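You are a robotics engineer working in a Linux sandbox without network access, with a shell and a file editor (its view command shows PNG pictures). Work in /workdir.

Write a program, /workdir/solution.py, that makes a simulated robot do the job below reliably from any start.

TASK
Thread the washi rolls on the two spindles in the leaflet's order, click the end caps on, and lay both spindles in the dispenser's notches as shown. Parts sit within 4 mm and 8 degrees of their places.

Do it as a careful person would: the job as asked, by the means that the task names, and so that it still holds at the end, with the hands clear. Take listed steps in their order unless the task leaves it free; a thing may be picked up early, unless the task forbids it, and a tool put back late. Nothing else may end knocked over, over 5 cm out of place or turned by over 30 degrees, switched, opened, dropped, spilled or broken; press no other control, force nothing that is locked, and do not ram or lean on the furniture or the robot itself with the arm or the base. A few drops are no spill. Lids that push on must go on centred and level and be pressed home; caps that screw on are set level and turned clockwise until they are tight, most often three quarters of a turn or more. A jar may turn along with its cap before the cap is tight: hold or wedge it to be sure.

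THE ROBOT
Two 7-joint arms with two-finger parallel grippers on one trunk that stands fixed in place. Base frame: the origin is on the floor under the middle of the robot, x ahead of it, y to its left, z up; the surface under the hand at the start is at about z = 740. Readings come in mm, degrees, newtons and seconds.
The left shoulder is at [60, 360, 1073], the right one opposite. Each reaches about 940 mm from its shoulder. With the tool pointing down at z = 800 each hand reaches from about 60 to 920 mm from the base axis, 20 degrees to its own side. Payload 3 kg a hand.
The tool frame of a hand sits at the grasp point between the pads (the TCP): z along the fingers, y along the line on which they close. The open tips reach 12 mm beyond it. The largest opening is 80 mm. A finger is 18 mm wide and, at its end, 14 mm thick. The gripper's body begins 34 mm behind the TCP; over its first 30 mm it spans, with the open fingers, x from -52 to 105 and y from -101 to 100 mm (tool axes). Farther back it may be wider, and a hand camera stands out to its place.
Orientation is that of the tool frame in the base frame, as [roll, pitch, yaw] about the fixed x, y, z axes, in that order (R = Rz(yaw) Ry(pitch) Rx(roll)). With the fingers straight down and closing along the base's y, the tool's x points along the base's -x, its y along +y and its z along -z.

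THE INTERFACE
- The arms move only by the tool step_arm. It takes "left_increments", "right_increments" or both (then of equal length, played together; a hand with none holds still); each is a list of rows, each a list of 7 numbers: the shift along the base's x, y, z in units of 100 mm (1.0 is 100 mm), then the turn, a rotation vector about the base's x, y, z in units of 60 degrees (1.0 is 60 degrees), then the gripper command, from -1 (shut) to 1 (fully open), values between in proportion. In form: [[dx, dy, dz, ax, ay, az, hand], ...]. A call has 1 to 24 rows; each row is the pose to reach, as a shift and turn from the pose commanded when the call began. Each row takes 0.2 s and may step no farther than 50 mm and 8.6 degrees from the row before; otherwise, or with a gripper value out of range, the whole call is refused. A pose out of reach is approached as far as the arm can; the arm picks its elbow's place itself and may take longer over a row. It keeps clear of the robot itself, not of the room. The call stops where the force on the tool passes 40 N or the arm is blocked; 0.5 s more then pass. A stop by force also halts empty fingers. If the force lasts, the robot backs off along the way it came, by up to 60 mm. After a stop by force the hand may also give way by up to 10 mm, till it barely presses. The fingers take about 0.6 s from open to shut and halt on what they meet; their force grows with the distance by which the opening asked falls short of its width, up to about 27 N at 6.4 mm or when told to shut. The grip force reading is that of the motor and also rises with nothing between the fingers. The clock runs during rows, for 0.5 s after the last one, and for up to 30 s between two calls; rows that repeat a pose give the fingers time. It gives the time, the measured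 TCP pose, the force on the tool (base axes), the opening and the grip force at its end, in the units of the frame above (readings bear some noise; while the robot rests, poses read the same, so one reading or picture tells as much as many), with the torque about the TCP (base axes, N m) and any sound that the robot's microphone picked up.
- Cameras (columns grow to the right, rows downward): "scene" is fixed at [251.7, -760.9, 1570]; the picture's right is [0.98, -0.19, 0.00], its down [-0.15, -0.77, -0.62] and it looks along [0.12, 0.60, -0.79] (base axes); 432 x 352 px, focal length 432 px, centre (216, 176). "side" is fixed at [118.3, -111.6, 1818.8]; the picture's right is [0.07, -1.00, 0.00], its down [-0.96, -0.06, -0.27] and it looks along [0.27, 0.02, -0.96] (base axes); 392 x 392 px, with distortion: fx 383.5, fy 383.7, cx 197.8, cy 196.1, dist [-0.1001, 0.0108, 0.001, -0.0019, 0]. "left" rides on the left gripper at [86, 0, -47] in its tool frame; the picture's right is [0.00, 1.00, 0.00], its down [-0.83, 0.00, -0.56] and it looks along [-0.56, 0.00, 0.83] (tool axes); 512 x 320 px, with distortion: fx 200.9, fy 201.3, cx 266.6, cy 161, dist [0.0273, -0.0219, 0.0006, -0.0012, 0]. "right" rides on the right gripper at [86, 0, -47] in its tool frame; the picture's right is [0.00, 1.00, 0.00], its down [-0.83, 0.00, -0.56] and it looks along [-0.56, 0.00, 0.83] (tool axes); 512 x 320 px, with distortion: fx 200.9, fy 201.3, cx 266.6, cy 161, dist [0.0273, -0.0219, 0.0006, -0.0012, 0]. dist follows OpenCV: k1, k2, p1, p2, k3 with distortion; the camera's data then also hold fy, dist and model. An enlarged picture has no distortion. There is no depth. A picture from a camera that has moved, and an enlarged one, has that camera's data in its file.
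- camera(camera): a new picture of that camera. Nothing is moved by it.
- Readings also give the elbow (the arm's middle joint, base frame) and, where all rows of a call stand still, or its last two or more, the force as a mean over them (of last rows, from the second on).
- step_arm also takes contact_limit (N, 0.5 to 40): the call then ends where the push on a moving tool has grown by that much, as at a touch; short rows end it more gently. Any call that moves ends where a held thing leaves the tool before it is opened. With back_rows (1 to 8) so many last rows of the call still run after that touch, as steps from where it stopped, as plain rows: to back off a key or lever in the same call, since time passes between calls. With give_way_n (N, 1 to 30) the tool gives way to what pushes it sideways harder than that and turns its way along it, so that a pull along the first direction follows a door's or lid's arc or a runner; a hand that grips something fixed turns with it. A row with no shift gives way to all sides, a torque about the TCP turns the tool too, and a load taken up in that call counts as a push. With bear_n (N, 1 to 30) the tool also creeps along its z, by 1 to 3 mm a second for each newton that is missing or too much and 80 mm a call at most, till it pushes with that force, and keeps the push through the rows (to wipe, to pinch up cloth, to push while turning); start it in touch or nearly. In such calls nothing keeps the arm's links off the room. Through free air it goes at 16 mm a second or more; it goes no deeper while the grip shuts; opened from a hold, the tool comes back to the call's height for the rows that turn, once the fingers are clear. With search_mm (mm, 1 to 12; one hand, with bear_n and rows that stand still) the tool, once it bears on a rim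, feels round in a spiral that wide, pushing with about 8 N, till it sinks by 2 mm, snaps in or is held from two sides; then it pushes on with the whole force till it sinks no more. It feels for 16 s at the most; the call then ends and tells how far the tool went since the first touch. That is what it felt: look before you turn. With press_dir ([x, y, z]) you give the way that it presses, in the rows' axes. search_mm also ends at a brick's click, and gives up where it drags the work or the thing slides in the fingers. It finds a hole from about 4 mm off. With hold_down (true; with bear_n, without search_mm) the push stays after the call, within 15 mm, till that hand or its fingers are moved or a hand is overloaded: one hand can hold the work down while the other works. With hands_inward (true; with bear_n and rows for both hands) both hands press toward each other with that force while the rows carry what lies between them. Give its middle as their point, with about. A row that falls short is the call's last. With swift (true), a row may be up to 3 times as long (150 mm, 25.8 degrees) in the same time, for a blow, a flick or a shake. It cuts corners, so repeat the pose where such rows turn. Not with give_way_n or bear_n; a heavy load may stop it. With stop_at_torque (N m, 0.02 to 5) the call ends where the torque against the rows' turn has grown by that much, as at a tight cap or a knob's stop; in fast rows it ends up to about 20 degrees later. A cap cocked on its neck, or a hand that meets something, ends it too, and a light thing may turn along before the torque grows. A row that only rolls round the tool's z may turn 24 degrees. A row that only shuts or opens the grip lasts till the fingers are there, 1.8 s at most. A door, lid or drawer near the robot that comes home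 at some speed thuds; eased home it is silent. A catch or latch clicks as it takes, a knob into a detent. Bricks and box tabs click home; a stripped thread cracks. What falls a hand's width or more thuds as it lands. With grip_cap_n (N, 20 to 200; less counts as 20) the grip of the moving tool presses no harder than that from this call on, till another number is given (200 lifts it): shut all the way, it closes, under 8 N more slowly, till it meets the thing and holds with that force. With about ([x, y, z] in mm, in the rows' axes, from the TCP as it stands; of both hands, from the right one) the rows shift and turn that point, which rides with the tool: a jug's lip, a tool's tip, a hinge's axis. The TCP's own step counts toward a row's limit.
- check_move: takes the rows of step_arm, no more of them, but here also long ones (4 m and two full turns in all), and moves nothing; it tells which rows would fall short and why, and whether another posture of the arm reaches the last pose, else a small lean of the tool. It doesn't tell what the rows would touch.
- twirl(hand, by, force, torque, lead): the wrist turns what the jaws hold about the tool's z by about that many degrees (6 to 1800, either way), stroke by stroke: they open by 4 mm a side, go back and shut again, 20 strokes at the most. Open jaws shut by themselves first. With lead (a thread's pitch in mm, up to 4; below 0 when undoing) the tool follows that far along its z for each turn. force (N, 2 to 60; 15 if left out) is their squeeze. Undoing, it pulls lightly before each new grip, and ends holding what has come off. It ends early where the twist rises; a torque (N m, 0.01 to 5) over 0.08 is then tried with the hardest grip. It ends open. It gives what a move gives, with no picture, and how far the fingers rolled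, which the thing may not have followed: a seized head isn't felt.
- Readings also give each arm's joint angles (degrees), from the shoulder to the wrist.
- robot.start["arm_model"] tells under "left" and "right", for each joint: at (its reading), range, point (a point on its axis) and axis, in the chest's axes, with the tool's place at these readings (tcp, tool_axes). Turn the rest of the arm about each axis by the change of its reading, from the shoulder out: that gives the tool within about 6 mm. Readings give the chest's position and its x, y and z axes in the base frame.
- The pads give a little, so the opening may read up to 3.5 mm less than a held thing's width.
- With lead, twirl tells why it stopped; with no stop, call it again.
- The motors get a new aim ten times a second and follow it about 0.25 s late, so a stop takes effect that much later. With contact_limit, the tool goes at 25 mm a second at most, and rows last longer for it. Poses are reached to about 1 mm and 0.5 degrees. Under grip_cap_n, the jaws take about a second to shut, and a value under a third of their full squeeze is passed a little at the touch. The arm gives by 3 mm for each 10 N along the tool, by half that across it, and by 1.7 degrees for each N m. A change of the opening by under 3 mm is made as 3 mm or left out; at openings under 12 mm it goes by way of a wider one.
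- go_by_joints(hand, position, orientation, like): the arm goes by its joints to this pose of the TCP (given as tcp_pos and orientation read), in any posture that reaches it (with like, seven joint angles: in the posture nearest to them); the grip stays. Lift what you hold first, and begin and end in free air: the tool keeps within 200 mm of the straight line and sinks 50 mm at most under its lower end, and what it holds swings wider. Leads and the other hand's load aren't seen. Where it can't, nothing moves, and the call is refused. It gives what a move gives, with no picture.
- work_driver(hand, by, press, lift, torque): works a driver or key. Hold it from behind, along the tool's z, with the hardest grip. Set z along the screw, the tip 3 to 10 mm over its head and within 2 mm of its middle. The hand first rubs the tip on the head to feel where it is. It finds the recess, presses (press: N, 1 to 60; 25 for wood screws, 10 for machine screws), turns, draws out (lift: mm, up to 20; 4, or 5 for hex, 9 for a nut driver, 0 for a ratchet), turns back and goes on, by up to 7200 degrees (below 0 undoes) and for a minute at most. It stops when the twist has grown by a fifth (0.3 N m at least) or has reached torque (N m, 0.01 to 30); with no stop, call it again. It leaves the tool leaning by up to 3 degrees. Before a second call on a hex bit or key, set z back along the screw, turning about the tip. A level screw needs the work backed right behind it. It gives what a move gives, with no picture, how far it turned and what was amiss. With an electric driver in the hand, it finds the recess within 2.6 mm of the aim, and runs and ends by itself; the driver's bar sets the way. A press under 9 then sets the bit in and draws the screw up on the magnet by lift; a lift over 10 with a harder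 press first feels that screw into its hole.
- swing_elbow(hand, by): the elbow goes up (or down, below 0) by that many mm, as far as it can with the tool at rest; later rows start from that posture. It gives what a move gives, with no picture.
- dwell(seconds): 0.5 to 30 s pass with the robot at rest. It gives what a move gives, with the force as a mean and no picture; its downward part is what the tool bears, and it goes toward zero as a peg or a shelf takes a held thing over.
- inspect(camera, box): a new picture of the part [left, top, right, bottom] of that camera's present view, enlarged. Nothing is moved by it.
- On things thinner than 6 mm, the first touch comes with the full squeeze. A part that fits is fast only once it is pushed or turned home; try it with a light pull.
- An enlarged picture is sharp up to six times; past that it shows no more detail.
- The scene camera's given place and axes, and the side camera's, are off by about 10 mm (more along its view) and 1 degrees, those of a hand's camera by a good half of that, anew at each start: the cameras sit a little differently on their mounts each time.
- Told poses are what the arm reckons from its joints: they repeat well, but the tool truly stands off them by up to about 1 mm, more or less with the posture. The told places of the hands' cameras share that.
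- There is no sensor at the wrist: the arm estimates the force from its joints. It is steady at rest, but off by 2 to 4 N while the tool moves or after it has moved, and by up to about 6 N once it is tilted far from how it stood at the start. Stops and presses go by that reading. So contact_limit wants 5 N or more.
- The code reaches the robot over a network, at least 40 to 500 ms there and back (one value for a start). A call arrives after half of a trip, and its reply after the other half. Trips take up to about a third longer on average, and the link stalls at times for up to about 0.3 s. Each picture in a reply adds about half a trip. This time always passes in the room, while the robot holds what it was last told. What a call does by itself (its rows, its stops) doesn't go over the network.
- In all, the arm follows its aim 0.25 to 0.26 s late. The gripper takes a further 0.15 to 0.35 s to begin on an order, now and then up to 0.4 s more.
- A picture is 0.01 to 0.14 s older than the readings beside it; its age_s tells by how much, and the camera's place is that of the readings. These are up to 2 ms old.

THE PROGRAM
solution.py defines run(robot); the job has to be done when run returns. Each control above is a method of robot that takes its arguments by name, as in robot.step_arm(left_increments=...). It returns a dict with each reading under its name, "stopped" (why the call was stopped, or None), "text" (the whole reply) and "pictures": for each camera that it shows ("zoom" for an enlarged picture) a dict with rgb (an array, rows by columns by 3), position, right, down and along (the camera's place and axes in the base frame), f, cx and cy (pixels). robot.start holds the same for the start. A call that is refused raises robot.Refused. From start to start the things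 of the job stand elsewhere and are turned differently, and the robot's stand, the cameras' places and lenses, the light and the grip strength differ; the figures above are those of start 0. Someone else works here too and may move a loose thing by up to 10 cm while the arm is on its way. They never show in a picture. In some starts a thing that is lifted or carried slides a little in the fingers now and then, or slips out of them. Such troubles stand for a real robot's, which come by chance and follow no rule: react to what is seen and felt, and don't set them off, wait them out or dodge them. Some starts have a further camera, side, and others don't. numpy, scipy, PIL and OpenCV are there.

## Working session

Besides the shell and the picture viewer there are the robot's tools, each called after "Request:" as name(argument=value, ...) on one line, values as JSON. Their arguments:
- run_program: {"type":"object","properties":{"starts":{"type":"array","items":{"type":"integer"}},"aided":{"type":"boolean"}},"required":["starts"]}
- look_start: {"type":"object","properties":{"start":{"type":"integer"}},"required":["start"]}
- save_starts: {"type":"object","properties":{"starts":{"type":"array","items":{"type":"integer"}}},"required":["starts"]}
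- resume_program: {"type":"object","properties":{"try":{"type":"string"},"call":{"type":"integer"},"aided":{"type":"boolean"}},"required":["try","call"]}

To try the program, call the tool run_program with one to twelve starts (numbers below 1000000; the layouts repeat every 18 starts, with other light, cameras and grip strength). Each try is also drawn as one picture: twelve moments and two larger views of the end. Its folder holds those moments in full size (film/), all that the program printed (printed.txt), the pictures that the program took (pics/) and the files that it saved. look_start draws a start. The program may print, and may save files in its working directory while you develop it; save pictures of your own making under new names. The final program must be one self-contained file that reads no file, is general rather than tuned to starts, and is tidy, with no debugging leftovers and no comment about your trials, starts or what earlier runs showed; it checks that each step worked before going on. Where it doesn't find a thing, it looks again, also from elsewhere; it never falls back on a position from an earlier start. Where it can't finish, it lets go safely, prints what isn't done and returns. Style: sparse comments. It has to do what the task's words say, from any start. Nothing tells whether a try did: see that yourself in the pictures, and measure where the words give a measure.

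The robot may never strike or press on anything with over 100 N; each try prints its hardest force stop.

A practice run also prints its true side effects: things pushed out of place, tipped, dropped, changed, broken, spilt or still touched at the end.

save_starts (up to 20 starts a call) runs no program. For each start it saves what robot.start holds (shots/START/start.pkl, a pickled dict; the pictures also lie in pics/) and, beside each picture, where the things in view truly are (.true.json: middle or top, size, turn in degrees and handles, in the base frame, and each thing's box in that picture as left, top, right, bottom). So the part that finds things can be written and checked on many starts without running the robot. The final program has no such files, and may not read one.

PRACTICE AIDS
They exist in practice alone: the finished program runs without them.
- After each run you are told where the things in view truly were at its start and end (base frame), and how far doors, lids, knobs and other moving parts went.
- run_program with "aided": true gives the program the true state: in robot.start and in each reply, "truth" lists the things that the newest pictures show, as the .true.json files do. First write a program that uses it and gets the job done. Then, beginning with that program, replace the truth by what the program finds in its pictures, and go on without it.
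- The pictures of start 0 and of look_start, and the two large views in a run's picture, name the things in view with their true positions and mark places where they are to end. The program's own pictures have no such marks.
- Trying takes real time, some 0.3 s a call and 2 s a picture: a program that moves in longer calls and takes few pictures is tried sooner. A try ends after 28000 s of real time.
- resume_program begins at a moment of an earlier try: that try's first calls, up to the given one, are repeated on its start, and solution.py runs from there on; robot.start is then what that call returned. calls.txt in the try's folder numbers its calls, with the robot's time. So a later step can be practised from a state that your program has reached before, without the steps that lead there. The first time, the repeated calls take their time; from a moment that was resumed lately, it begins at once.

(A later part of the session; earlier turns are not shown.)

```bash
cd /workdir/dev; cat p4_parts.py p5_arm.py
```

```text
# ---------------------------------------------------------------- the kit

ORDER = (("red", "orange", "yellow", "green", "teal"), ("blue", "purple", "pink", "brown", "black"))
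TAPES = dict(red=(.8, .26, .25), orange=(.97, .61, .25), yellow=(.99, .89, .32), green=(.41, .69, .37), teal=(.17, .61, .65),
             blue=(.25, .44, .86), purple=(.55, .39, .82), pink=(.98, .72, .87), brown=(.55, .36, .25), black=(.22, .23, .26))
ROLL = Round([(15, 22, 0, 15)], [(14.95, 15, 1), (16.5, 15, -1), (22, 15, 0), (22, 0, 0), (14.95, 0, 1), (16.5, 0, -1)])
CAP = Round([(5.3, 20, 0, 10)], [(5.3, 10, 0), (20, 10, 0), (20, 0, 0), (5.3, 0, 0)])
SOCKET = Round([(5.5, 19, 0, 11.7)], [(5.5, 11.7, 0), (18.95, 11.7, 0), (18.95, 0, 0)])
SPINDLE = Round([(0, 5, 0, 12), (0, 20, 12, 17), (0, 14, 17, 91), (0, 11, 91, 94), (0, 5, 94, 115.8), (0, 3.8, 115.8, 117)],
                [(20, 12, 0), (20, 17, 0), (14, 17, 0), (14, 91, 0), (11, 94, 0), (5, 94, 0), (5, 115.8, 0), (3.8, 117, 0)])
FLANGE_TOP, SHOULDER, BALANCE = 17.0, 94.0, 58.0
ROWS, NOTCHES = ("front", "back"), ((0, -37.0, 45.5), (0, 43.0, 69.8))


def dispenser_shape():
    x, y, wall, floor, rail, step = 57.7, 75.0, 10.0, 13.6, 32.3, 3.0
    boxes, side = [((-x, -y, 0), (x, y, floor)), ((-x, -y, 0), (x, 7.3 - y, rail))], [(-y, 1.5)]
    for (_, c, h), y0, y1 in zip(NOTCHES, (-y, step), (step, y)):
        top = h + 11.9
        side += [(y0, top), (c - 9.6, top), (c - 5.6, top - 6), (c - 5.6, h - 5), (c + 5.6, h - 5),
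                 (c + 5.6, top - 6), (c + 9.6, top), (y1, top)]
        for a, b, z in ((y0, y1, h - 5), (y0, c - 5.6, top - 6), (c + 5.6, y1, top - 6), (y0, c - 9.6, top), (c + 9.6, y1, top)):
            boxes += [((-x, a, 0), (wall - x, b, z)), ((x - wall, a, 0), (x, b, z))]
    side.append((y, 1.5))
    lines = [((-x, *p), (x, *p)) for p in (side[0], side[-1])]
    lines += [((wall - x, *p), (x - wall, *p)) for p in ((y, floor), (-y, rail), (7.3 - y, rail))]
    for s in (-1, 1):
        outer, inner = s * x, s * (x - wall)
        lines += [((e, *p), (e, *q)) for e in (outer, inner) for p, q in zip(side, side[1:])]
        lines += [((outer, *p), (inner, *p)) for p in side[1:-1]]
        lines += [((outer, *side[0]), (outer, *side[-1])), ((inner, 7.3 - y, floor), (inner, y, floor))]
    return Blocks(boxes, lines)


DISPENSER = dispenser_shape()


def gripper_boxes(width):
    w = width / 2
    boxes = [((-20, -102, -112), (20, 102, -35)), ((-53, -16, -86), (-29, 16, -44)), ((72, -15, -84), (112, 15, -46)),
             ((20, -7, -100), (75, 7, -66)), ((-45, -45, -260), (45, 45, -108))]
    for s in (-1, 1):
        for x, y0, y1, z0, z1 in ((9.5, 0, 15.5, -6.5, 12), (10.5, 8, 21, -15, -6.5), (11.5, 10, 27, -35, -15)):
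            boxes.append(((-x, min(s * (w + y0), s * (w + y1)), z0), (x, max(s * (w + y0), s * (w + y1)), z1)))
    return boxes


def finger_corners(width):
    """Corners of convex pieces that cover the fingers in the hand's pictures."""
    pieces = (((11, 0, 17, 13.5), (11, 0, 17, -8)), ((11, 7, 18, -6), (13, 16, 34, -33)))
    return [[(a * x, s * (width / 2 + y), z) for x, *ys, z in piece for y in ys for a in (-1, 1)] for piece in pieces for s in (-1, 1)]


@functools.cache
def gripper_skin(width):
    """Points all over the hand and the wrist, in the tool frame."""
    skin = []
    for low, high in np.array(gripper_boxes(width) + [((-95, -95, -280), (95, 95, -170))]):
        counts = np.ceil((high - low) / (6 - high[2] / 14)).astype(int) + 1
        grid = np.stack(np.meshgrid(*map(np.linspace, low, high, counts)), -1).reshape(-1, 3)
        skin.append(grid[((grid == low) | (grid == high)).any(1)])
    return np.vstack(skin)


@functools.cache
def loaded(count):
    """A spindle with so many rolls on it; the sixth piece is the cap."""
    tubes, rims = SPINDLE.tubes + [(14, 22, FLANGE_TOP, FLANGE_TOP + ROLL.length * min(count, 5))], SPINDLE.rims
    if count > 5:
        tubes, rims = tubes + [(5, 20, SHOULDER, SHOULDER + 10)], rims + [(20, SHOULDER, 0), (20, SHOULDER + 10, 0)]
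    return Round(tubes, rims) if count else SPINDLE

# ---------------------------------------------------------------- arms

class Trouble(Exception):
    """A step didn't go as meant."""


def tool_down(side, pitch=0.0):
    """Fingers down, the camera toward the azimuth side; pitch raises the camera."""
    return rot_z(side) @ turn([0, 1, 0], -pitch) @ np.diag([1.0, -1.0, -1.0])


class Kinematics:
    """Tells the elbow-up posture of an arm for a tool pose."""

    def __init__(self, model, chest):
        self.at, self.range = np.array(model["at"]), np.array(model["range"])
        self.points, self.axes = chest(model["point"]), np.array(model["axis"]) @ chest.R.T
        self.axes /= norm(self.axes, axis=1, keepdims=True)
        self.tool = chest * Pose(model["tcp"], Rotation.from_matrix(np.array(model["tool_axes"]).T).as_matrix())
        self.shoulder = self.points[0]
        self.signs = np.sign(self.axes[[0, 6], 2])

    def forward(self, joints):
        turns = Rotation.from_rotvec(self.axes * (joints - self.at)[:, None], degrees=True).as_matrix()
        R, p, points, axes = np.eye(3), np.zeros(3), [], []
        for point, axis, T in zip(self.points, self.axes, turns):
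            points.append(R @ point + p)
            axes.append(R @ axis)
            p, R = points[-1] - R @ T @ point, R @ T
        return Pose(p, R) * self.tool, np.array(points), np.array(axes)

    def posture(self, pose, easy=True):
        """Joint angles, or None where the pose is out of (easy) reach."""
        out = azimuth(pose.p - 210 * pose.axis - self.shoulder)
        joints = np.array([self.signs[0] * out, 5, 0, 120, 0, 55, self.signs[1] * (azimuth(-pose.R[:, 0]) - out)])
        free = [0, 1, 3, 4, 5, 6]
        for _ in range(25):
            tool, points, axes = self.forward(joints)
            error = np.r_[pose.p - tool.p, 300 * Rotation.from_matrix(pose.R @ tool.R.T).as_rotvec()]
            if norm(error) < 1:
                joints[6] = self.range[6].mean() + wrap(joints[6] - self.range[6].mean())
                margin = np.array([10, 10, 0, 5, 30, 10, 14])
                inside = (joints > self.range[:, 0] + margin) & (joints < self.range[:, 1] - margin)
                return joints if not easy or (inside.all() and joints[3] > 42 and joints[5] > 9) else None
            J = np.c_[np.cross(axes, tool.p - points), 300 * axes][free].T
            step = np.degrees(np.linalg.solve(J.T @ J + 150 * np.eye(6), J.T @ error))
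            joints[free] += step * min(1, 25 / abs(step).max())
        return None

    def strain(self, pose, room):
        """0 in a comfortable posture, more toward the joints' limits; inf out of reach, or near the wall or the other hand."""
        if norm((pose.p - 210 * pose.axis - room.berth(-np.sign(self.shoulder[1])).p)[:2]) < 280:
            return np.inf
        joints = self.posture(pose)
        if joints is None or room.to_wall(self.forward(joints)[1][3:4]) < 110 + max(0, -joints[1]):
            return np.inf
        beyond = [(70 - joints[3]) / 5, (joints[3] - 152) / 2, (abs(joints[4]) - 50) / 8, (22 - joints[5]) / 3, (abs(joints[6]) - 120) / 8]
        return np.clip(beyond, 0, None).sum() + abs(joints[6]) / 200


class Hand:
    def __init__(self, rig, name):
        self.rig, self.name = rig, name
        start = rig.robot.start
        chest = Pose(start["chest position"], np.array(start["chest axes"]).T)
        self.arm = Kinematics(start["arm_model"][name], chest)
        self.side = np.sign(self.arm.shoulder[1])
        self.lens = View(start["pictures"][name])
        self.lens.told = self.pose.inv() * self.lens.told
        self.mount = self.lens.mount
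        self.opening, self.aim, self.trust = 80.0, self.pose, 1
        self.part, self.seat, self.span, self.parked = None, None, 0, False

    def reading(self, key):
        return np.array(self.rig.reply[f"{self.name}_{key}"], float)

    @property
    def pose(self):
        return Pose(self.reading("tcp_pos"), Rotation.from_euler("xyz", self.reading("orientation"), degrees=True).as_matrix())

    @property
    def width(self):
        return float(self.reading("grip_width"))

    @property
    def load(self):
        """Where the held part is."""
        return self.pose * self.seat

    def body(self):
        """Points over the hand and what it holds, in the tool frame."""
        skin = gripper_skin(2 * round(max(self.width, self.opening) / 2))
        return np.vstack([skin, self.seat(self.part.shape.skin)]) if self.part else skin

    def placing(self, target):
        """The tool pose nearest to the present one that has the held part at the target."""
        R = swing(self.load.axis, target.axis) @ self.pose.R
        return Pose(target.p - R @ self.seat.p, R)

    def play(self, poses, **options):
        """One call of rows. The pose last commanded is kept, and drawn toward the readings in free air."""
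        rows = [[*(q.p - self.aim.p) / 100, *Rotation.from_matrix(q.R @ self.aim.R.T).as_rotvec(degrees=True) / 60,
                 self.opening / 40 - 1] for q in poses]
        rows = [[float(v) for v in row] for row in rows]
        stopped = self.rig.call("step_arm", **{f"{self.name}_increments": rows}, **options)["stopped"]
        lag, self.parked = poses[-1].offset(self.pose), False
        if stopped or "bear_n" in options or norm(lag[:3]) > 2.5 or norm(lag[3:]) > 1.5:
            self.aim, self.trust = self.pose, 1
        elif norm(self.aim.offset(poses[-1])) > 2:
            self.trust = min(self.trust + 1, 4)
            self.aim = poses[-1].nudged(lag / self.trust)
        else:
            self.aim = poses[-1]
        if self.part and (self.width < 5 or "left the tool" in str(stopped)):
            name, self.part.last, self.part = self.part.name, self.pose.p, None
            raise Trouble(f"the {name} left the fingers")
        return stopped

    def follow(self, waypoints, pace=45.0, **options):
        """Straight from pose to pose, at most pace mm a row. Gives the reason of a stop."""
        waypoints = list(waypoints)
        while waypoints:
            last, rows = self.aim, []
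            while waypoints and len(rows) < 24 and norm(self.aim.offset(last)[3:]) < 165:
                step = last.offset(waypoints[0])
                n = max(1, int(np.ceil(max(norm(step[:3]) / pace, norm(step[3:]) / 8.3) - 1e-6)))
                last = last.nudged(step / n)
                rows.append(last)
                if n == 1:
                    waypoints.pop(0)
            stopped = self.play(rows, **options)
            if stopped or ("bear_n" not in options and norm(last.p - self.pose.p) > 12):
                return stopped or "fell short"
        return None

    def move(self, pose, pace=45.0, **options):
        return self.follow([pose], pace, **options)

    def feel(self, pose, force=9.0, pace=8.0):
        """A slow move that ends at a touch."""
        return self.move(pose, pace, contact_limit=force)

    def grip(self, opening):
        self.opening = float(np.clip(opening, 0, 80))
        return self.play([self.aim] * 2)

    def rise(self, height):
        if self.aim.p[2] < height - 1 and (stopped := self.move(Pose([*self.aim.p[:2], height], self.aim.R), 25)):
            raise Trouble(f"the {self.name} hand stopped while rising: {stopped}")

    def route(self, goal):
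        """Poses round the shoulder to the goal, turning the way that the wrist allows."""
        start, joints, posture = self.aim, self.reading("joint angles"), self.arm.posture(goal, easy=False)
        if posture is None:
            raise Trouble(f"the {self.name} hand can't reach {goal.p.round()}")
        a, b = start.p - self.arm.shoulder, goal.p - self.arm.shoulder
        sweep, radii = wrap(azimuth(b) - azimuth(a)), (norm(a[:2]), norm(b[:2]))
        leans = [start.R.T @ UP, goal.R.T @ UP]
        flats = [q.R @ swing(lean, -UP).T for q, lean in zip((start, goal), leans)]
        spin = wrap(azimuth(flats[1][:, 0]) - azimuth(flats[0][:, 0]))
        spin += 360 * round((self.arm.signs[1] * (posture[6] - joints[6]) + sweep - spin) / 360)
        length = max(norm(b - a), np.radians(abs(sweep)) * max(radii))
        n = int(np.ceil(max(1, length / 40, np.hypot(spin, angle(*leans)) / 8)))
        path = []
        for t in np.arange(n + 1) / n:
            p = self.arm.shoulder + heading(azimuth(a) + t * sweep) * (radii[0] + t * (radii[1] - radii[0]))
            p[2] = start.p[2] + t * (goal.p[2] - start.p[2])
            path.append(Pose(p, rot_z(t * spin) @ flats[0] @ swing(unit((1 - t) * leans[0] + t * leans[1]), -UP)))
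        return path

    def straighten(self):
        """Takes out the sideways lean that the elbow gathers over many moves."""
        if abs(self.reading("joint angles")[2]) > 10 and (like := self.arm.posture(self.pose)) is not None:
            position, orientation = (self.reading(key).tolist() for key in ("tcp_pos", "orientation"))
            with contextlib.suppress(self.rig.robot.Refused):
                self.rig.call("go_by_joints", hand=self.name, position=position, orientation=orientation, like=like.tolist())
            self.aim, self.trust = self.pose, 1

    def lift_elbow(self):
        joints = self.arm.posture(self.pose, easy=False)
        if joints is not None and (sag := self.arm.forward(joints)[1][3, 2] - self.reading("elbow")[2]) > 15:
            with contextlib.suppress(self.rig.robot.Refused):
                self.rig.call("swing_elbow", hand=self.name, by=float(sag + 10))
            self.aim, self.trust = self.pose, 1

    def viewpoints(self, point, distance, sides, pitches, floor, aside):
        """Poses from which the camera sees the point at that distance, so far aside in its picture, the fingers above floor."""
        eye = self.lens.camera
        for pitch in pitches:
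            for side in sides:
                R = tool_down(side, pitch)
                ray = R @ eye.R @ unit([aside, -0.08, 1])
                p = point - distance * ray - R @ eye.p
                yield Pose(p + ray * min(0, (floor - p[2]) / ray[2]), R)

    def inward(self, point):
        return azimuth(self.arm.shoulder - point)

    def blockers(self):
        return self.pose(finger_corners(self.width))

    def picture(self):
        return View(self.rig.call("camera", camera=self.name)["pictures"][self.name], self.mount, self.blockers())

    def zoom(self, points, margin):
        """An enlarged picture of these points with a margin (mm) round them, or None if they're out of view."""
        local = self.pose.inv()(np.atleast_2d(points))
        local = local[self.lens.camera.inv()(local)[:, 2] > 15]
        uv = self.lens.project(local)
        if not self.lens.holds(uv).any():
            return None
        pad = np.array([[margin * self.lens.scale(q)] for q in local])
        pad = pad * (1 + (((uv - self.lens.centre) / self.lens.f) ** 2)) ** 0.5
        size = np.array([self.lens.width, self.lens.height])
        low, high = np.clip((uv - pad).min(0), 0, size), np.clip((uv + pad).max(0), 0, size)
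        half = size * min(0.49, max(1 / 12, *((high - low) / size / 2)))
        middle = np.clip((low + high) / 2, half, size - half)
        box = [int(round(v)) for v in (*(middle - half), *(middle + half))]
        return View(self.rig.call("inspect", camera=self.name, box=box)["pictures"]["zoom"], self.mount, self.blockers())


class Rig:
    def __init__(self, robot):
        self.robot, self.reply, self.sounds = robot, robot.start, ""
        self.hands = [Hand(self, "left"), Hand(self, "right")]

    def call(self, control, **arguments):
        reply = getattr(self.robot, control)(**arguments)
        if "time_s" in reply:
            self.reply = reply
        self.sounds += str(reply.get("heard", ""))
        return reply
```

```bash
cd /workdir/dev; cat p6_find.py
```

```text
# ---------------------------------------------------------------- finding things

MAT_HALF, MAT_THICK, TABLE = np.array([155.0, 420.0]), 9.0, 740.0
MAT_CORNERS = [(x * MAT_HALF[0], y * MAT_HALF[1], 0) for x, y in ((-1, -1), (-1, 1), (1, 1), (1, -1))]
MAT = Blocks([((*-MAT_HALF, -MAT_THICK), (*MAT_HALF, 0))], list(zip(MAT_CORNERS, np.roll(MAT_CORNERS, -1, 0))), 15)


class Plan:
    """A level grid of points round a pose, on which pictures are laid out as seen from above."""

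    def __init__(self, frame, half, cell):
        self.frame, self.cell = frame, cell
        x, y = (np.arange(-h, h + 1e-6, cell) for h in half)
        self.local = np.stack(np.broadcast_arrays(x[:, None], y[None], 0.0), -1)
        self.points = frame(self.local)

    def lay(self, view, height, image=None):
        uv = view.project(self.points + height * UP)
        return view.sample(uv, image), view.sample(uv, view.free) > 0.99

    def kernel(self, radius):
        n = int(np.ceil(radius / self.cell))
        return np.meshgrid(*[np.arange(-n, n + 1) * self.cell] * 2, indexing="ij")

    def peaks(self, score, apart, least):
        size = 2 * int(apart / self.cell) + 1
        top = (score >= cv2.dilate(score, np.ones((size, size), np.uint8))) & (score > least)
        return sorted(((float(score[i, j]), self.points[i, j], (i, j)) for i, j in zip(*np.nonzero(top))), key=lambda t: -t[0])


def blur(image, kernel):
    return cv2.filter2D(image.astype(np.float32), -1, (kernel / kernel.sum()).astype(np.float32), borderType=cv2.BORDER_CONSTANT)


def warmth(rgb):
    return (rgb[..., 0] - rgb[..., 2]) / (rgb[..., 0] + rgb[..., 2] + 20)


def find_rectangle(plan, field, half, yaws, border):
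    """The place and yaw where the field is highest inside a rectangle and lowest round it, and how clearly (0 to 1)."""
    x, y = plan.kernel(norm(half) + border)
    best = (-9, None)
    for yaw in yaws:
        out = (abs(np.stack([x, y], -1) @ rot_z(yaw)[:2, :2]) - half).max(-1)
        score = blur(field, out < -border) + blur(field, (out > -border) & (out < 0)) - 2 * blur(field, (out > 0) & (out < border))
        i = np.unravel_index(score.argmax(), score.shape)
        best = max(best, (score[i] / 4, Pose(plan.points[i], plan.frame.R @ rot_z(yaw))), key=lambda t: t[0])
    return best[1], float(best[0])


def find_mat(views):
    """The blue-grey board on the wooden table."""
    plan = Plan(Pose([600, 0, TABLE + MAT_THICK]), (450, 800), 6.0)
    cool, seen = 0, 0
    for view in views:
        warm, ok = plan.lay(view, 0, warmth(view.smooth))
        if ok.sum() > 500:
            wood = np.percentile(warm[ok], 80)
            cool, seen = cool + ok * np.clip((wood - warm - 0.17) / 0.12, -1, 1), seen + ok
    return find_rectangle(plan, cool / np.maximum(seen, 1), MAT_HALF, np.arange(-15, 15.1, 1.5), 40)


def wood_hull(plan, views, height):
    """1 where every view shows wood at that height, -1 where one doesn't, 0 where too few reach."""
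    hull, seen = 1, np.zeros(plan.points.shape[:2])
    on_mat = (abs(plan.local[..., :2]) < MAT_HALF).all(-1)
    for view in views:
        warm, ok = plan.lay(view, height, warmth(view.smooth))
        if (ok & on_mat).sum() > 300:
            wood = np.clip((warm - np.percentile(warm[ok & on_mat], 30) - 0.14) / 0.08, -1, 1)
            hull, seen = np.minimum(hull, np.where(ok, wood, 1)), seen + ok
    return np.where(seen >= 2, hull, np.minimum(hull, 0))


def find_dispenser(views, mat):
    """Poses that the dispenser may have."""
    plan = Plan(mat, MAT_HALF + 60, 3.0)
    hull = wood_hull(plan, views, 6) * (abs(plan.local[..., :2]) < MAT_HALF - 6).all(-1)
    pose, _ = find_rectangle(plan, hull, DISPENSER.boxes[0, 1, :2], np.arange(0, 180, 4), 15)
    poses = [pose * Pose(R=rot_z(yaw)) for yaw in (0, 180)]
    return poses + [pose * Pose(R=rot_z(yaw)) * Pose([x, y, 0]) for yaw in (90, 270) for x in (-17, 17) for y in (-17, 17)]


def find_spindles(views, mat):
    """Poses that a bare, upright spindle may have."""
    plan, score = Plan(mat, MAT_HALF + 130, 2.0), 0
    for radius, height in ((20, 17), (14, 91), (5, 116)):
        fields, seen = zip(*(edge_field(plan, view, height) for view in views))
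        score = score + circle_score(plan, sum(fields) / (sum(seen) + 0.7), radius) / 3
    wood = (wood_hull(plan, views, 30) > 0) & (wood_hull(plan, views, 70) > 0)
    return [Pose(p) for _, p, _ in plan.peaks((score * wood).astype(np.float32), 20, 0.1)[:6]]


def edge_field(plan, view, height):
    """Twice the direction of the picture's edges at that height as a complex number, and where the picture reaches."""
    image, seen = plan.lay(view, height)
    image = np.sqrt(image + 8)
    slope = sum(k * cv2.Sobel(image, cv2.CV_32F, *d, scale=1 / 8 / plan.cell) for k, d in ((1, (0, 1)), (1j, (1, 0))))
    seen = cv2.erode(seen.astype(np.uint8), np.ones((3, 3), np.uint8))
    return seen * (slope ** 2).sum(2) / ((abs(slope) ** 2).sum(2) + 0.09), seen


def circle_score(plan, field, radius):
    x, y = plan.kernel(radius + 4)
    ring = np.exp(-0.5 * ((np.hypot(x, y) - radius) / 0.9) ** 2)
    kernel = ring * np.exp(2j * np.arctan2(y, x)) / ring.sum()
    return sum(cv2.filter2D(part(field).astype(np.float32), -1, part(kernel).astype(np.float32)) for part in (np.real, np.imag))


def find_discs(view, mat):
    """Where rolls, caps or sockets seem to lie, the clearest first."""
    plan = Plan(mat, MAT_HALF + 130, 1.5)
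    ring = functools.partial(circle_score, plan, edge_field(plan, view, 13)[0])
    return [(score, p) for score, p, _ in plan.peaks(np.maximum(ring(22) + ring(15.7), ring(19.5) + ring(5.4)) / 2, 20, 0.36)]


def strangeness(view, mat, known):
    """1 where a picture shows something that isn't known, -1 at bare table, board or dispenser, else 0."""
    def pixels(points):
        return view.project(points).round().astype(np.int32)

    labels = np.zeros((view.height, view.width), np.uint8)
    cv2.fillPoly(labels, [pixels(mat(MAT.points * [1.2, 1.3, 0] + [8, 0, -MAT_THICK]))], 1)
    cv2.fillPoly(labels, [pixels(mat(MAT.points))], 2)
    near = cv2.dilate((labels == 2).astype(np.uint8), np.ones((31, 31), np.uint8)) > 0
    for shape, pose in sorted(known, key=lambda t: t[0] is not DISPENSER):
        for piece in shape.pieces:
            cv2.fillConvexPoly(labels, cv2.convexHull(pixels(pose(piece))), 3 * (shape is DISPENSER))
    labels[(cv2.morphologyEx(labels, cv2.MORPH_GRADIENT, np.ones((4, 4), np.uint8)) > 0) | (view.free < 1)] = 0
    shade, field = np.log(view.smooth + 10), np.zeros(labels.shape, np.float32)
    for label, limits in ((1, (0.16, 0.4, -0.45)), (2, (0.14, 0.4, -0.6)), (3, (0.45, 0.8, -2))):
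        if (near & (labels == label)).any():
            change = shade[labels == label] - np.median(shade[near & (labels == label)], 0)
            light = change.mean(1, keepdims=True)
            odd = (np.c_[norm(change - light, axis=1), light, light] / limits).max(1)
            field[labels == label] = np.clip(3 * (odd - 1), -1, 1)
    return field


def covered(views, fields, points):
    return np.mean([view.sample(view.project(points), field) for view, field in zip(views, fields)], 0)


def find_fallen(views, fields, shape, places):
    """The pose, about one of the places, in which a shape best covers what is strange in the pictures, and how well."""
    merit, random = functools.partial(covered, views, fields), np.random.default_rng(len(views))
    body = shape.filling - shape.middle
    middles = places[np.argsort(-merit(places[None])[0])[:200].repeat(10)]
    turns = Rotation.from_quat(random.normal(size=(len(middles), 4)))
    for spread in np.geomspace(10, 0.7, 12):
        middles = middles + random.normal(0, spread, middles.shape)
        turns = Rotation.from_rotvec(random.normal(0, spread / shape.size, middles.shape)) * turns
        points = body @ turns.inv().as_matrix()
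        middles[:, 2] = np.maximum(middles[:, 2], TABLE + 5 - points[..., 2].min(1))
        scores = merit(middles[:, None] + points).mean(1)
        best = np.argsort(-scores)[:200].repeat(10)
        middles, turns = middles[best], turns[best]
    axis = turns[0].apply(UP)
    return along(middles[0] - axis * shape.length / 2, axis), scores.max()


def calibrate(mount, views, roll):
    """Corrects a camera's mount so that all its views of one roll agree. Gives the roll and the misfit (mm)."""
    face, level, error = UP * ROLL.length, TABLE + MAT_THICK + ROLL.length, np.inf
    for reaches in ((12, 8, 5, 3, 1.5, 0.8), (4, 2, 1, 0.8), (1.5, 0.8)):
        sights = []
        for view in views:
            near = [roll.moved(p - roll.p) for _, p in find_discs(view, roll) if norm(p - roll.p) < 25] if reaches[0] > 5 else []
            pose, score = fit([view], ROLL, (near + [roll])[0], (10, 10, 10, 4, 4, 1), reaches)
            if score > 0.45:
                sights.append((view, view.camera.inv()(pose(face)), pose.axis))
        if len(sights) < 5:
            return roll, np.inf

        def errors(x):
            gaps = []
            for view, sight, _ in sights:
                gap = sight - (view.told * Pose().nudged(x[:6])).inv()(x[6:])
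                gaps.append(gap - 0.85 * unit(sight) * (gap @ unit(sight)))
            return np.r_[np.concatenate(gaps), x[:3] / 60, x[3:6] / 6, np.tanh((x[8] - level) / 3)]

        best = least_squares(errors, np.r_[np.zeros(6), roll(face)])
        mount[0] = Pose().nudged(best.x[:6])
        axis = unit(np.mean([s[2] for s in sights], 0))
        roll, error = along(best.x[6:] - ROLL.length * axis, axis), abs(best.fun[:-7]).max()
    return roll, error


def face_colour(view, pose, radius, height, others=()):
    """The middling colour along a circle on a part's upper face."""
    points = pose(circle(radius, height, 60))
    uv = view.project(points)
    uv = uv[view.holds(uv) & ~view.hidden(points, others)]
    return np.median(view.sample(uv, view.rgb), 0) if len(uv) > 4 else np.ones(3)


def tape_misfits(view, pose, others=()):
    """How far a roll's colour, beside its white core, is from each of the kit's."""
    def tone(share):
        return np.r_[np.subtract(share, min(share)) / (np.ptp(share) + 0.1), 0.8 * max(share)]

    tape, core = (face_colour(view, pose, radius, ROLL.length, others) for radius in (19.3, 15.75))
    return {name: norm(tone(tape / (core + 1)) - tone(share)) for name, share in TAPES.items()}
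```

```bash
cd /workdir/dev; cat p7_room.py
```

```text
# ---------------------------------------------------------------- the room

class Part:
    """A thing of the job. Its pose is None while it is held, or has to be looked for."""

    def __init__(self, name, shape):
        self.name, self.shape = name, shape
        self.pose, self.last, self.goal, self.socket = None, None, None, None
        self.count, self.alarms = 0, 0

    def lose(self):
        self.last, self.pose = self.last if self.pose is None else self.pose.p, None

    @property
    def flat(self):
        return self.shape.length < 20

    def sits(self, pose, slack=4):
        return norm(self.pose(self.shape.middle) - pose(self.shape.middle)) < slack and angle(self.pose.axis, pose.axis) < 8


class Room:
    CEILING, LEAFLET_FOOT, LEAFLET_SLOPE, WALL = 134.0, 35.0, 1.37, 590.0

    def __init__(self, mat):
        self.mat = mat
        self.rolls = {colour: Part(f"{colour} roll", ROLL) for colour in TAPES}
        self.caps, self.sockets, self.spindles = (
            [Part(name, shape) for _ in ORDER] for name, shape in (("cap", CAP), ("socket", SOCKET), ("spindle", SPINDLE)))
        self.dispenser = Part("dispenser", DISPENSER)
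        self.parts = [*self.rolls.values(), *self.caps, *self.sockets, *self.spindles, self.dispenser]

    def missing(self, parts=None):
        return [part for part in self.parts if part.pose is None and (parts is None or part in parts)]

    def loose(self):
        return [part for part in (*self.rolls.values(), *self.caps) if part in self.parts]

    def others(self, *parts):
        return [(other.shape, other.pose) for other in self.parts if other.pose and other not in parts]

    def slabs(self, *parts):
        return [slab for shape, pose in self.others(*parts) for slab in shape.slabs(pose)]

    def ground(self, points):
        return self.mat.p[2] - MAT_THICK * (abs(self.mat.inv()(points)[..., :2]) > MAT_HALF + 3).any(-1)

    def over_leaflet(self, points):
        x, _, z = self.mat.inv()(points).T
        return (z + MAT_THICK - np.minimum((x - MAT_HALF[0] - self.LEAFLET_FOOT) * self.LEAFLET_SLOPE, 275)).min()

    def to_wall(self, points):
        return self.WALL - self.mat.inv()(points)[:, 1].max()

    def clearance(self, points, slabs):
        return min(gap(points, slabs), 0.6 * self.over_leaflet(points), self.to_wall(points))

    def raised(self, pose, body):
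        """The pose, or one above it from which the body clears all that stands on the table."""
        points = pose(body)
        return pose.moved(UP * max(0, self.mat.p[2] + self.CEILING - points[:, 2].min(), 25 - self.over_leaflet(points)))

    def berth(self, side):
        """Where the hand of that side (1 left, -1 right) waits."""
        return Pose([560, self.mat.p[1] + 440 * side - 25, 1060], tool_down(180))

    def rests(self, point):
        """How a flat part may lie near a point: on the board, on the table, or tilted over the board's edge."""
        local = self.mat.inv()(point)
        out = abs(local[:2]) - MAT_HALF
        poses = [Pose([*point[:2], self.mat.p[2] - drop]) for drop, may in ((0, out.max() < 12), (MAT_THICK, out.max() > 10)) if may]
        for i in (0, 1):
            if -14 < out[i] < 32:
                way = self.mat.R[:, i] * np.sign(local[i])
                poses.append(along([*(point - 6 * way)[:2], self.mat.p[2] - 2], UP + 0.42 * way))
        return poses


# ---------------------------------------------------------------- planning

Way = collections.namedtuple("Way", "cost hand tool held width opening")


def grip_at(height, tilt):
    """The tool's pose in a round part's frame, with the middle of the pads on its axis."""
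    R = tool_down(0, tilt)
    return Pose(UP * height - 3 * R[:, 2], R)


def fingertips(tilt):
    """How a level face that the fingertips press on lies in the tool frame."""
    R = tool_down(0, tilt)
    return Pose(-R @ [-9 * np.sign(tilt), 0, 12], R).inv()


def spins(pose, seat):
    """The tool poses, fingers more or less down, that have a round part at that pose when it sits so in the fingers."""
    turns = np.arange(0, 360, 10)
    if not pose.upright:
        level = azimuth(pose.R.T @ np.cross(UP, pose.axis)) - azimuth(seat.R[1])
        turns = [level + lean + half for lean in (0, 12, -12, 24, -24) for half in (0, 180)]
    tools = (pose * Pose(R=rot_z(t)) * seat.inv() for t in turns)
    return [tool for tool in tools if tool.axis[2] < -0.55]


def flipped(shape, pose):
    return pose * Pose(UP * shape.length, np.diag([1.0, -1.0, -1.0]))


class Planner:
    """Chooses the hand, the grip and the turn of the wrist for taking a part and putting it somewhere."""
    TILTS = (0, 10, -10, 20, -20, 30, -30, 45, -45)

    def __init__(self, room, hands):
        self.room, self.hands, self.failed = room, hands, []

    def grips(self, part, pose):
        """Height along the part, tilt against it, width there, the fingers' opening and the cost of that grip."""
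        if part.flat:
            height, width = part.shape.length / 2, 2 * part.shape.radius
        else:
            height, width = (86, 28) if not part.count else (106, 10) if part.count < 6 else (84.5, 44)
        grips = [(height, tilt, abs(tilt) / 8) for tilt in self.TILTS]
        if part.count > 5:
            grips = [(height, tilt, abs(tilt + 45) / 8) for tilt in (-45, -37, -53)]
        if not pose.upright:
            places = [(height, 0)] if part.flat else [(54.5, 0), (76, 4), (33, 4)]
            grips = [(h, side * (90 + tilt), cost + abs(tilt) / 8) for h, cost in places for tilt in self.TILTS[:7] for side in (1, -1)] + grips
        plays = ((14, 0), (7, 8)) if pose.upright else ((14, 0), (24, 2), (7, 8))
        return [(h, tilt, width, width + play, cost + extra) for play, extra in plays for h, tilt, cost in grips]

    def cost(self, hand, tool, opening, work, slabs):
        """How awkward it is to come straight down to this tool pose; work and slabs are what it deals with and all else."""
        room, skin = self.room, gripper_skin(opening)
        points = tool(skin)
        if (points[:, 2] - room.ground(points)).min() < 1 or gap(points, work) < 2 or (free := room.clearance(points, slabs)) < 3:
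            return np.inf
        strain = hand.arm.strain(tool, room)
        if strain < np.inf:
            strain = max(strain, hand.arm.strain(room.raised(tool.moved(50 * UP), skin), room))
        eye, sight = (tool * hand.lens.camera).p + 25 * UP, tool([[0, 0, 0], [15, 0, 0]])
        blind = gap(np.linspace(sight, [eye] * 2, 12).reshape(-1, 3), slabs) == 0
        across = max(0, -hand.side * room.mat.inv()(tool.p)[1] - 130) / 25
        tried = sum(norm(tool.p - other.p) < 15 and angle(tool.R[:, 0], other.R[:, 0]) < 25 for other in self.failed)
        return strain + max(0, 12 - free) + 10 * abs(tool.R[2, 1]) + 8 * blind + across + 10 * tried

    def best(self, hand, tools, opening, work, slabs):
        tools = sorted(tools, key=lambda tool: abs(wrap(azimuth(tool.R[:, 0]) - hand.inward(tool.p))))
        best = (np.inf, None)
        for tool in tools:
            if 120 < norm((tool.p - 210 * tool.axis - hand.arm.shoulder)[:2]) < 850:
                best = min(best, (self.cost(hand, tool, opening, work, slabs), tool), key=lambda t: t[0])
            if best[0] < 0.8:
                break
        return best

    def clear_of_ground(self, tool, opening, slabs):
        """The pose raised, by a little at most, so that the fingertips clear what the part lies on."""
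        tips = tool(gripper_skin(opening)[gripper_skin(opening)[:, 2] > 11])
        lift = np.clip((self.room.ground(tips) + 2 - tips[:, 2]).max(), 0, 11)
        up = (UP - tool.R[2, 1] * tool.R[:, 1]) / (1 - tool.R[2, 1] ** 2)
        return tool.moved(up * next((z for z in (lift, lift + 3, lift + 6) if z < 12 and gap(tips + z * up, slabs) > 3), lift))

    def put(self, hand, part, seat, width, target, base=None):
        """The best tool pose for having the part at the target."""
        work = part.shape.slabs(target) + (base.shape.slabs(base.pose) if base else [])
        return self.best(hand, spins(target, seat), width + 10, work, self.room.slabs(part, base))

    def move(self, part, pose, target, base=None, known=None):
        """The best way to take a part so that it can be put at the target. known keeps what holds for other targets too."""
        best, known, slabs = Way(np.inf, *[None] * 5), {} if known is None else known, self.room.slabs(part)
        poses = [pose, flipped(part.shape, pose)] if part.flat and not pose.upright else [pose]
        for hand in sorted(self.hands, key=lambda h: max(norm(q.p - h.arm.shoulder) for q in (pose, target))):
            for i, ((height, tilt, width, opening, cost), held) in enumerate(itertools.product(self.grips(part, pose), poses)):
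                seat = grip_at(height, tilt).inv()
                if cost + 1.5 < best.cost and known.get((hand, i), [0])[0] < best.cost and spins(target, seat):
                    if (hand, i) not in known:
                        tools = [self.clear_of_ground(tool, opening, slabs) for tool in spins(held, seat)]
                        known[hand, i] = self.best(hand, tools, opening, part.shape.slabs(held), slabs)
                    taking, tool = known[hand, i]
                    if cost + taking < best.cost:
                        putting, _ = self.put(hand, part, tool.inv() * held, width, target, base)
                        best = min(best, Way(cost + taking + putting, hand, tool, held, width, opening), key=lambda way: way.cost)
        return best

    def press(self, spindle):
        """The hand and tool pose with the fingertips 6 mm over a spindle's cap, either side of its pin."""
        best, over = (np.inf,), spindle.pose * Pose(UP * (SHOULDER + CAP.length + 7))
        for tilt, hand in itertools.product(self.TILTS[:5], self.hands):
            cost, tool = self.best(hand, spins(over, fingertips(tilt)), 16, [], self.room.slabs(spindle))
            best = min(best, (cost + abs(tilt) / 3 - 2 * (not hand.parked), hand, tool), key=lambda t: t[0])
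            if best[0] < 2:
                break
        return best

    def drag(self, part):
        """The hand, tool pose and shift for drawing a hemmed-in part into the open with the fingertips on top of it."""
        room, shape, slabs, skin = self.room, part.shape, self.room.slabs(part), part.pose(part.shape.skin)
        tall = [slab for slab in slabs if slab[2] + slab[-1] > room.mat.p[2] + 40]

        def freedom(shift):
            outside = (abs(room.mat.inv()(skin + shift)[:, :2]) - MAT_HALF).max().clip(0)
            return min(gap(skin + shift, tall), 100) + 10 * min(gap(skin + shift / 3, slabs), 5) - 3 * outside

        places = part.pose([shape.middle, *circle(12, shape.length / 2, 6)] if part.flat else np.outer([54, 30, 80], UP))
        shifts = sorted((55 * heading(way) for way in range(0, 360, 20)), key=freedom, reverse=True)
        for shift, tilt, hand in itertools.product(shifts[:6], self.TILTS, self.hands):
            tools = [tool for p in places for tool in spins(Pose([*p[:2], skin[:, 2].max() + 4]), fingertips(tilt))[::2]]
            paths = [(tool, [tool.moved(t * shift - 6 * UP)(gripper_skin(14)) for t in (0, 1)]) for tool in tools]
            tools = [tool for tool, ends in paths if all(room.clearance(points, slabs) > 3 for points in ends)]
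            cost, tool = self.best(hand, tools, 14, [], slabs)
            if cost < 25:
                return hand, tool, shift
        return None

    def slide(self):
        """The least shift that takes the dispenser clear of the sockets, with the hand and tool pose for doing it by a wall."""
        room, pose = self.room, self.room.dispenser.pose
        slabs, axes = room.slabs(room.dispenser), np.array([socket.pose.p for socket in room.sockets])
        for distance, way in itertools.product((10, 15, 20, 25, 30), range(0, 360, 15)):
            shift = distance * heading(way)
            if gap(axes, DISPENSER.slabs(pose.moved(shift))) > 33 and gap(pose.moved(shift)(DISPENSER.points), slabs) > 4:
                tools = [pose * Pose([x, y, 76], tool_down(side)) for x in (-52.7, 52.7) for y in (18, 64) for side in (90, 270)]
                costs = [(max(self.cost(hand, q, 24, [], slabs) for q in (tool, tool.moved(shift))), hand, tool)
                         for hand in self.hands for tool in tools]
                cost, hand, tool = min(costs, key=lambda t: t[0])
                if cost < 25:
                    return shift, hand, tool
        return None

    def spots(self, part, pose, near):
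        """Free places on the board for a part, the best first. A flat part on its rim is leant so that it tips over."""
        room, slabs, spots = self.room, self.room.slabs(part), []
        for x, y in itertools.product((0, -35, 35, -70, 70, -105, 105), np.arange(-360, 361, 40)):
            p = room.mat([x, y, 0])
            if pose.upright and not part.count:
                poses = [Pose(p)]
            elif not part.flat:
                axes = [unit(heading(a) - 0.08 * UP * (not part.count)) for a in np.arange(0, 360, 30)]
                poses = [along(p + UP * part.shape.radius - (BALANCE - 15) * heading(azimuth(a)) - 15 * a, a) for a in axes]
            else:
                poses = [along(p + UP * 0.6 * part.shape.radius, UP + 0.75 * heading(a)) for a in (0, 90, 180, 270)]
            for spot in poses:
                if (free := gap(spot(part.shape.skin), slabs)) > 22:
                    spots.append((norm((p - near)[:2]) / 100 + max(0, 70 - free) / 10 + abs(x) / 45 + 2 * abs(spot.axis[1]), spot))
        return [spot for _, spot in sorted(spots, key=lambda t: t[0])]

    def relay(self, part, target, base, worth):
        """The way to take a part to a free spot from which it can go to the target, and that spot, if that costs less than worth."""
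        best, known = (worth, None, None), {}
        for tried, spot in enumerate(self.spots(part, part.pose, (part.pose.p + target.p) / 2)):
            if (way := self.move(part, part.pose, spot, known=known)).cost < best[0]:
                onward = self.move(part, Pose(spot.p) if part.flat else spot, target, base)
                best = min(best, (way.cost + onward.cost, way, spot), key=lambda t: t[0])
            if best[1] and best[0] < 6 + tried / 3:
                break
        return best[1:]
```

```bash
cd /workdir/dev; sed -n 1,260p p8_job.py
```

```text
# ---------------------------------------------------------------- looking round

class Scout:
    """Moves the hands through the free air over the table, and finds the parts with their cameras."""
    LOOKOUTS = (((0, 200, 0), (-40, 330, 0), (70, 90, 0), (-70, 40, 0)),
                ((90, 320, -45), (-130, 220, 45), (120, 170, 50), (20, 40, -55), (-60, 420, 20), (-190, 90, 0)))
    SIGHTS = ((95, 30, 200, 0), (95, -10, 300, 0), (40, 10, 200, 0), (20, 20, 280, 0.75),
              (-20, 20, 280, -0.75), (-40, -10, 200, 0), (-95, 30, 300, 0), (-95, 0, 200, 0))

    def __init__(self, robot):
        self.rig = Rig(robot)
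        self.hands = self.rig.hands
        mat, score = find_mat([View(robot.start["pictures"][name]) for name in ("scene", "left", "right")])
        self.room, self.sure = Room(mat), score > 0.25

    def cross(self, hand, goal):
        body = hand.body()
        hand.rise(self.room.raised(hand.aim, body).p[2])
        path = [self.room.raised(pose, body) for pose in hand.route(self.room.raised(goal, body))]
        if stopped := hand.follow(path[1:]):
            raise Trouble(f"the {hand.name} hand stopped on its way: {stopped}")
        hand.lift_elbow()

    def park(self, hand):
        if not hand.parked:
            self.cross(hand, self.room.berth(hand.side))
            hand.straighten()
            hand.parked = True

    def fly(self, hand, goal):
        """To a pose, or as near above it as is clear of everything, with the other hand out of the way."""
        self.park(self.hands[hand is self.hands[0]])
        self.cross(hand, goal)

    def visit(self, hand, point, distance, sides, pitches=(30, 20, 10, 0, -10), aside=0.0):
        """Takes the camera to where it sees the point, if it can get there."""
        for pose in hand.viewpoints(point, distance, sides, pitches, self.room.mat.p[2] + 150, aside):
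            if self.room.clearance(pose(hand.body()), []) > 20 and hand.arm.strain(pose, self.room) < 8:
                self.fly(hand, pose)
                return True
        return False

    def close_ups(self, points):
        """Enlarged pictures of a place from two sides, taken as they are asked for."""
        middle, count = points.mean(0), 0
        hands = sorted(self.hands, key=lambda hand: norm(middle - hand.arm.shoulder) + 150 * hand.parked)
        for hand, turned in itertools.product(hands, (55, -55, 0)):
            sides = [hand.inward(middle) + turned * k for k in (1, 1.5, 0.5)]
            if count < 2 and self.visit(hand, middle, 200, sides, (10, 0, 20, -10, 30)) and (view := hand.zoom(points, 22)):
                count += 1
                yield view

    def lookouts(self, hands):
        return [(hand, self.room.mat([x, y * hand.side, 0]), 180 + lean * hand.side)
                for places in self.LOOKOUTS for hand in hands for x, y, lean in places]

    def find_board(self):
        views = []
        for hand, y in itertools.product(self.hands, (300, 100)):
            self.cross(hand, Pose([560, y * hand.side, 1100], tool_down(180, 20)))
            views.append(hand.picture())
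            self.cross(hand, Pose([560, 330 * hand.side, 1100], tool_down(180)))
        self.room.mat, score = find_mat(views + [View(self.rig.call("camera", camera="scene")["pictures"]["scene"])])
        if score < 0.2:
            raise Trouble("the board wasn't found")

    def calibrate(self, hand):
        """Finds how the camera sits on the hand from one roll seen from many sides. Gives its height and a wide picture."""
        mat = self.room.mat
        for _, point, side in self.lookouts([hand]):
            if not self.visit(hand, point, 330, [side]):
                continue
            wide = hand.picture()
            discs = [p for score, p in find_discs(wide, mat) if score > 0.45]
            for p in sorted(discs, key=lambda p: norm(p - point) + 300 * (abs(mat.inv()(p)[:2]) > MAT_HALF - 40).any())[:5]:
                views = [hand.zoom(p, 45)]
                roll, score = fit(views, ROLL, Pose(p), (10, 10, 10, 4, 4, 1), (8, 5, 3, 1.5, 0.8)) if views[0] else (None, 0)
                if score > 0.55:
                    inward = hand.inward(p)
                    for turned, pitch, distance, aside in self.SIGHTS:
                        pitches = sorted((30, 20, 10, 0, -10), key=lambda other: abs(other - pitch))
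                        if self.visit(hand, p, distance, [inward + turned, inward + 0.6 * turned], pitches, aside):
                            views.append(hand.zoom(p + 8 * UP, 45))
                    roll, error = calibrate(hand.mount, [view for view in views if view], roll)
                    if error < 0.8 and angle(roll.axis, UP) < 5:
                        return roll.p[2], wide
                    break
        raise Trouble(f"the {hand.name} camera couldn't be calibrated")

    def review(self, hand, *spared):
        """Takes a wide picture and forgets the place of whatever is no longer there."""
        view, room = hand.picture(), self.room
        for part in room.parts:
            if part.pose and part.alarms < 3 and part not in (*room.sockets, *spared):
                others = room.others(part)
                if absent(view, part.shape, part.pose, others) and (zoom := hand.zoom(part.pose(part.shape.skin), 14)):
                    if fit([zoom], part.shape, part.pose, (8, 8, 4, 4, 4, 4), (8, 5, 3, 1.5, 0.8), others)[1] < 0.3:
                        part.alarms += 1
                        part.lose()
        return view

    def confirm(self, hand, shape, pose, others, slack):
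        """Where a part is seen near a pose, from here or from elsewhere; None if it isn't."""
        here = [hand.zoom(pose(shape.skin), 14)] if hand else []
        for view in itertools.chain(filter(None, here), self.close_ups(pose(shape.skin))):
            seen, score = fit([view], shape, pose, (2, 2, 2, 2, 2, 2), (3, 2, 1, 0.8), others)
            if score > 0.4 and norm(seen(shape.middle) - pose(shape.middle)) < slack:
                return seen
        return None

    def identify(self, hand, point):
        """Zooms in on something round and notes which part it is."""
        room, reaches = self.room, (8, 5, 3, 1.5, 0.8)
        view, others = hand.zoom(point + 8 * UP, 42), room.others()
        if not view:
            return
        pose, score = best_fit([view], ROLL, room.rests(point), reaches, others)
        if score > 0.5:
            misfits = tape_misfits(view, pose, others)
            kind = [room.rolls[min(misfits, key=misfits.get)]]
        else:
            blue = face_colour(view, Pose(point), 12, 11)[2] / np.median(view.rgb[..., 2])
            kind = room.caps if blue > 1.15 else room.sockets if blue < 0.75 else []
            pose, score = best_fit([view], kind[0].shape, room.rests(point), reaches, others) if kind else (None, 0)
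        kind = [part for part in kind if part in room.parts and (part.pose is None or part not in room.sockets)]
        if kind and score > 0.5:
            min(kind, key=lambda part: norm(part.pose.p - point) if part.pose else 0).pose = pose

    def find_wood(self, views):
        room, reaches = self.room, (12, 8, 5, 3, 1.5)

        def settle(part, poses, reaches):
            near = sorted(views, key=lambda view: -view.scale(poses[0].p) * view.holds(view.project(poses[0].p), 20))[:4]
            pose, score = best_fit(near, part.shape, poses, reaches, room.others(), enough=0.6)
            if score > 0.45:
                part.pose = pose

        if room.dispenser.pose is None:
            settle(room.dispenser, find_dispenser(views, room.mat), reaches)
        if any(not part.count for part in room.missing(room.spindles)):
            for pose in find_spindles(views, room.mat):
                lost = [part for part in room.missing(room.spindles) if not part.count]
                if lost and gap(pose([UP * 30]), room.slabs()) > 10:
                    settle(min(lost, key=lambda part: 0 if part.last is None else norm(part.last - pose.p)), [pose], reaches[2:])

    def recover(self, part, views, tried):
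        """Looks for a part that may lie any way up, or on other things."""
        room, shape, others = self.room, part.shape, self.room.others()
        places = room.mat(np.random.default_rng(len(views)).uniform([-215, -540, 0], [190, 540, 110], (300000, 3)))
        places = places[norm((places - part.last)[:, :2], axis=1) < 60 * len(views)]
        for other in tried:
            places = places[norm(places - other, axis=1) > 35]
        guess, merit = find_fallen(views, [strangeness(view, room.mat, others) for view in views], shape, places[:32000])
        if merit < 0.15:
            return
        tried.append(guess(shape.middle))
        zooms = list(self.close_ups(guess(shape.skin)))
        axes = [guess.axis, -guess.axis, UP]
        if part.flat:
            axes = [guess.axis, UP, *(unit(heading(a) + rise * UP) for rise in (2.2, 0.7, 0) for a in range(0, 360, 60))]
        starts = [along(tried[-1] + axis * (z - shape.length / 2), axis) for z in (0, 7, -7) for axis in axes]
        pose, score = best_fit(zooms, shape, starts, (10, 6, 4, 2, 1, 0.8), others, (8, 8, 8, 15, 15, 15), 0.7)
        fields = [strangeness(view, room.mat, others) for view in zooms]
        if score > 0.45 and covered(zooms, fields, pose(shape.filling)).mean() > -0.2:
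            if shape is ROLL:
                view = max(zooms, key=lambda view: abs(unit(view.camera.p - pose.p) @ pose.axis))
                misfits = tape_misfits(view, pose if (view.camera.p - pose.p) @ pose.axis > 0 else flipped(shape, pose), others)
                part = room.rolls[min((colour for colour in misfits if room.rolls[colour] in room.missing()), key=misfits.get)]
            part.pose = flipped(shape, pose) if part.flat and pose.axis[2] < 0 else pose

    def check_goals(self):
        """A missing part that was last near where it should go may have got there, or be caught above it."""
        for part in self.room.missing():
            if part.goal and part.goal[0].pose:
                base, place = part.goal
                goal, shape = base.pose * place, part.shape
                if norm((goal(shape.middle) - part.last)[:2]) < 110:
                    starts = [goal.moved(z * UP) for z in np.arange(0, max(20, base.shape.skin[:, 2].max() - place.p[2] + 4), 6)]
                    zooms = list(self.close_ups(np.vstack([starts[0](shape.skin), starts[-1](shape.skin)])))
                    pose, score = best_fit(zooms, shape, starts, (5, 3, 1.5, 0.8), self.room.others(), (4, 4, 3, 8, 8, 8), 0.65)
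                    part.pose = pose if score > 0.5 else None

    def search(self):
        """Looks from place after place until every part's pose is known."""
        room, views, tried = self.room, [], []
        self.check_goals()
        lookouts = self.lookouts(self.hands)
        if lasts := [part.last for part in room.missing() if part.last is not None]:
            lookouts.sort(key=lambda t: norm((t[1] - lasts[0])[:2]) + 0.2 * norm(t[0].arm.shoulder - lasts[0]))
        for hand, point, side in lookouts:
            if not room.missing():
                break
            if not self.visit(hand, point, 330, [side]):
                continue
            views.append(self.review(hand))
            for _, p in find_discs(views[-1], room.mat):
                known = gap(p[None] + 5 * UP, room.slabs()) < 5 or views[-1].hidden(p[None] + 13 * UP, room.others())[0]
                if not known and room.mat.inv()(p)[0] < MAT_HALF[0] + 70:
                    self.identify(hand, p)
            if len(views) >= 3:
                self.find_wood(views)
                for part in room.missing():
                    if part.pose is None and part.last is not None and part is not room.dispenser:
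                        self.recover(part, views, tried)
        if room.missing():
            raise Trouble("not found: " + ", ".join(part.name for part in room.missing()))
        return views

    def survey(self):
        if not self.sure:
            self.find_board()
        heights, views = zip(*(self.calibrate(hand) for hand in self.hands[::-1]))
        mat, level = find_mat(views)[0], (20, 20, 0.01, 0.01, 0.01, 2)
        mat.p[2] = np.mean(heights)
        self.room.mat = fit(views, MAT, mat, level, (10, 5, 2))[0]
        self.room.mat = fit([*views, *self.search()], MAT, self.room.mat, level, (10, 5, 2))[0]

    def measure(self, hand, part):
        """Takes a part's pose anew from close by."""
        others = self.room.others(part) + ([(hand.part.shape, hand.load)] if hand.part else [])
        view, reaches = hand.zoom(part.pose(part.shape.skin), 10), (4, 2, 1, 0.8)
        pose, score = best_fit([view], part.shape, [part.pose], reaches, others) if view else (None, 0)
        if part in self.room.sockets:
            part.pose = pose if score > 0.5 and norm(pose.p - part.pose.p) < 4 else part.pose
            return view
        if view and score < 0.55:
            shifted = best_fit([view], part.shape, [part.pose.moved(7 * heading(a)) for a in (0, 90, 180, 270)], reaches, others)
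            pose, score = shifted if shifted[1] > max(0.5, score + 0.05) else (pose, score)
        if score < 0.28:
            part.lose()
            raise Trouble(f"the {part.name} isn't where it was")
        part.pose = pose
        return view

    def measure_load(self, hand):
        """Takes the pose of the held part in the fingers anew."""
        load, R = hand.load, hand.pose.R
        view = hand.zoom(load(hand.part.shape.skin), 12)
        grasp = Pose(hand.pose.p)
        starts = [grasp.nudged(np.r_[R @ [x, 0, z], tilt * R[:, 1]]) * grasp.inv() * load
                  for tilt in (0, 12, -12, 25, -25) for x, z in ((0, 0), (0, 6), (6, 0), (-6, 0), (0, -6))]
        pose, score = best_fit([view], hand.part.shape, starts, (4, 2, 1, 0.8), self.room.others(), (4, 4, 4, 7, 7, 7), 0.58)
        if score < 0.3:
            raise Trouble(f"the {hand.part.name} can't be made out in the fingers")
        hand.seat = hand.pose.inv() * pose


# ---------------------------------------------------------------- the job

class Job(Scout):
    def __init__(self, robot):
        super().__init__(robot)
        self.planner = Planner(self.room, self.hands)

    def lower(self, hand, pose, early=0):
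        """Down to a pose; a touch is borne only on the last millimetres (early)."""
        if stopped := hand.feel(pose):
            if norm(hand.pose.p - pose.p) > early:
```

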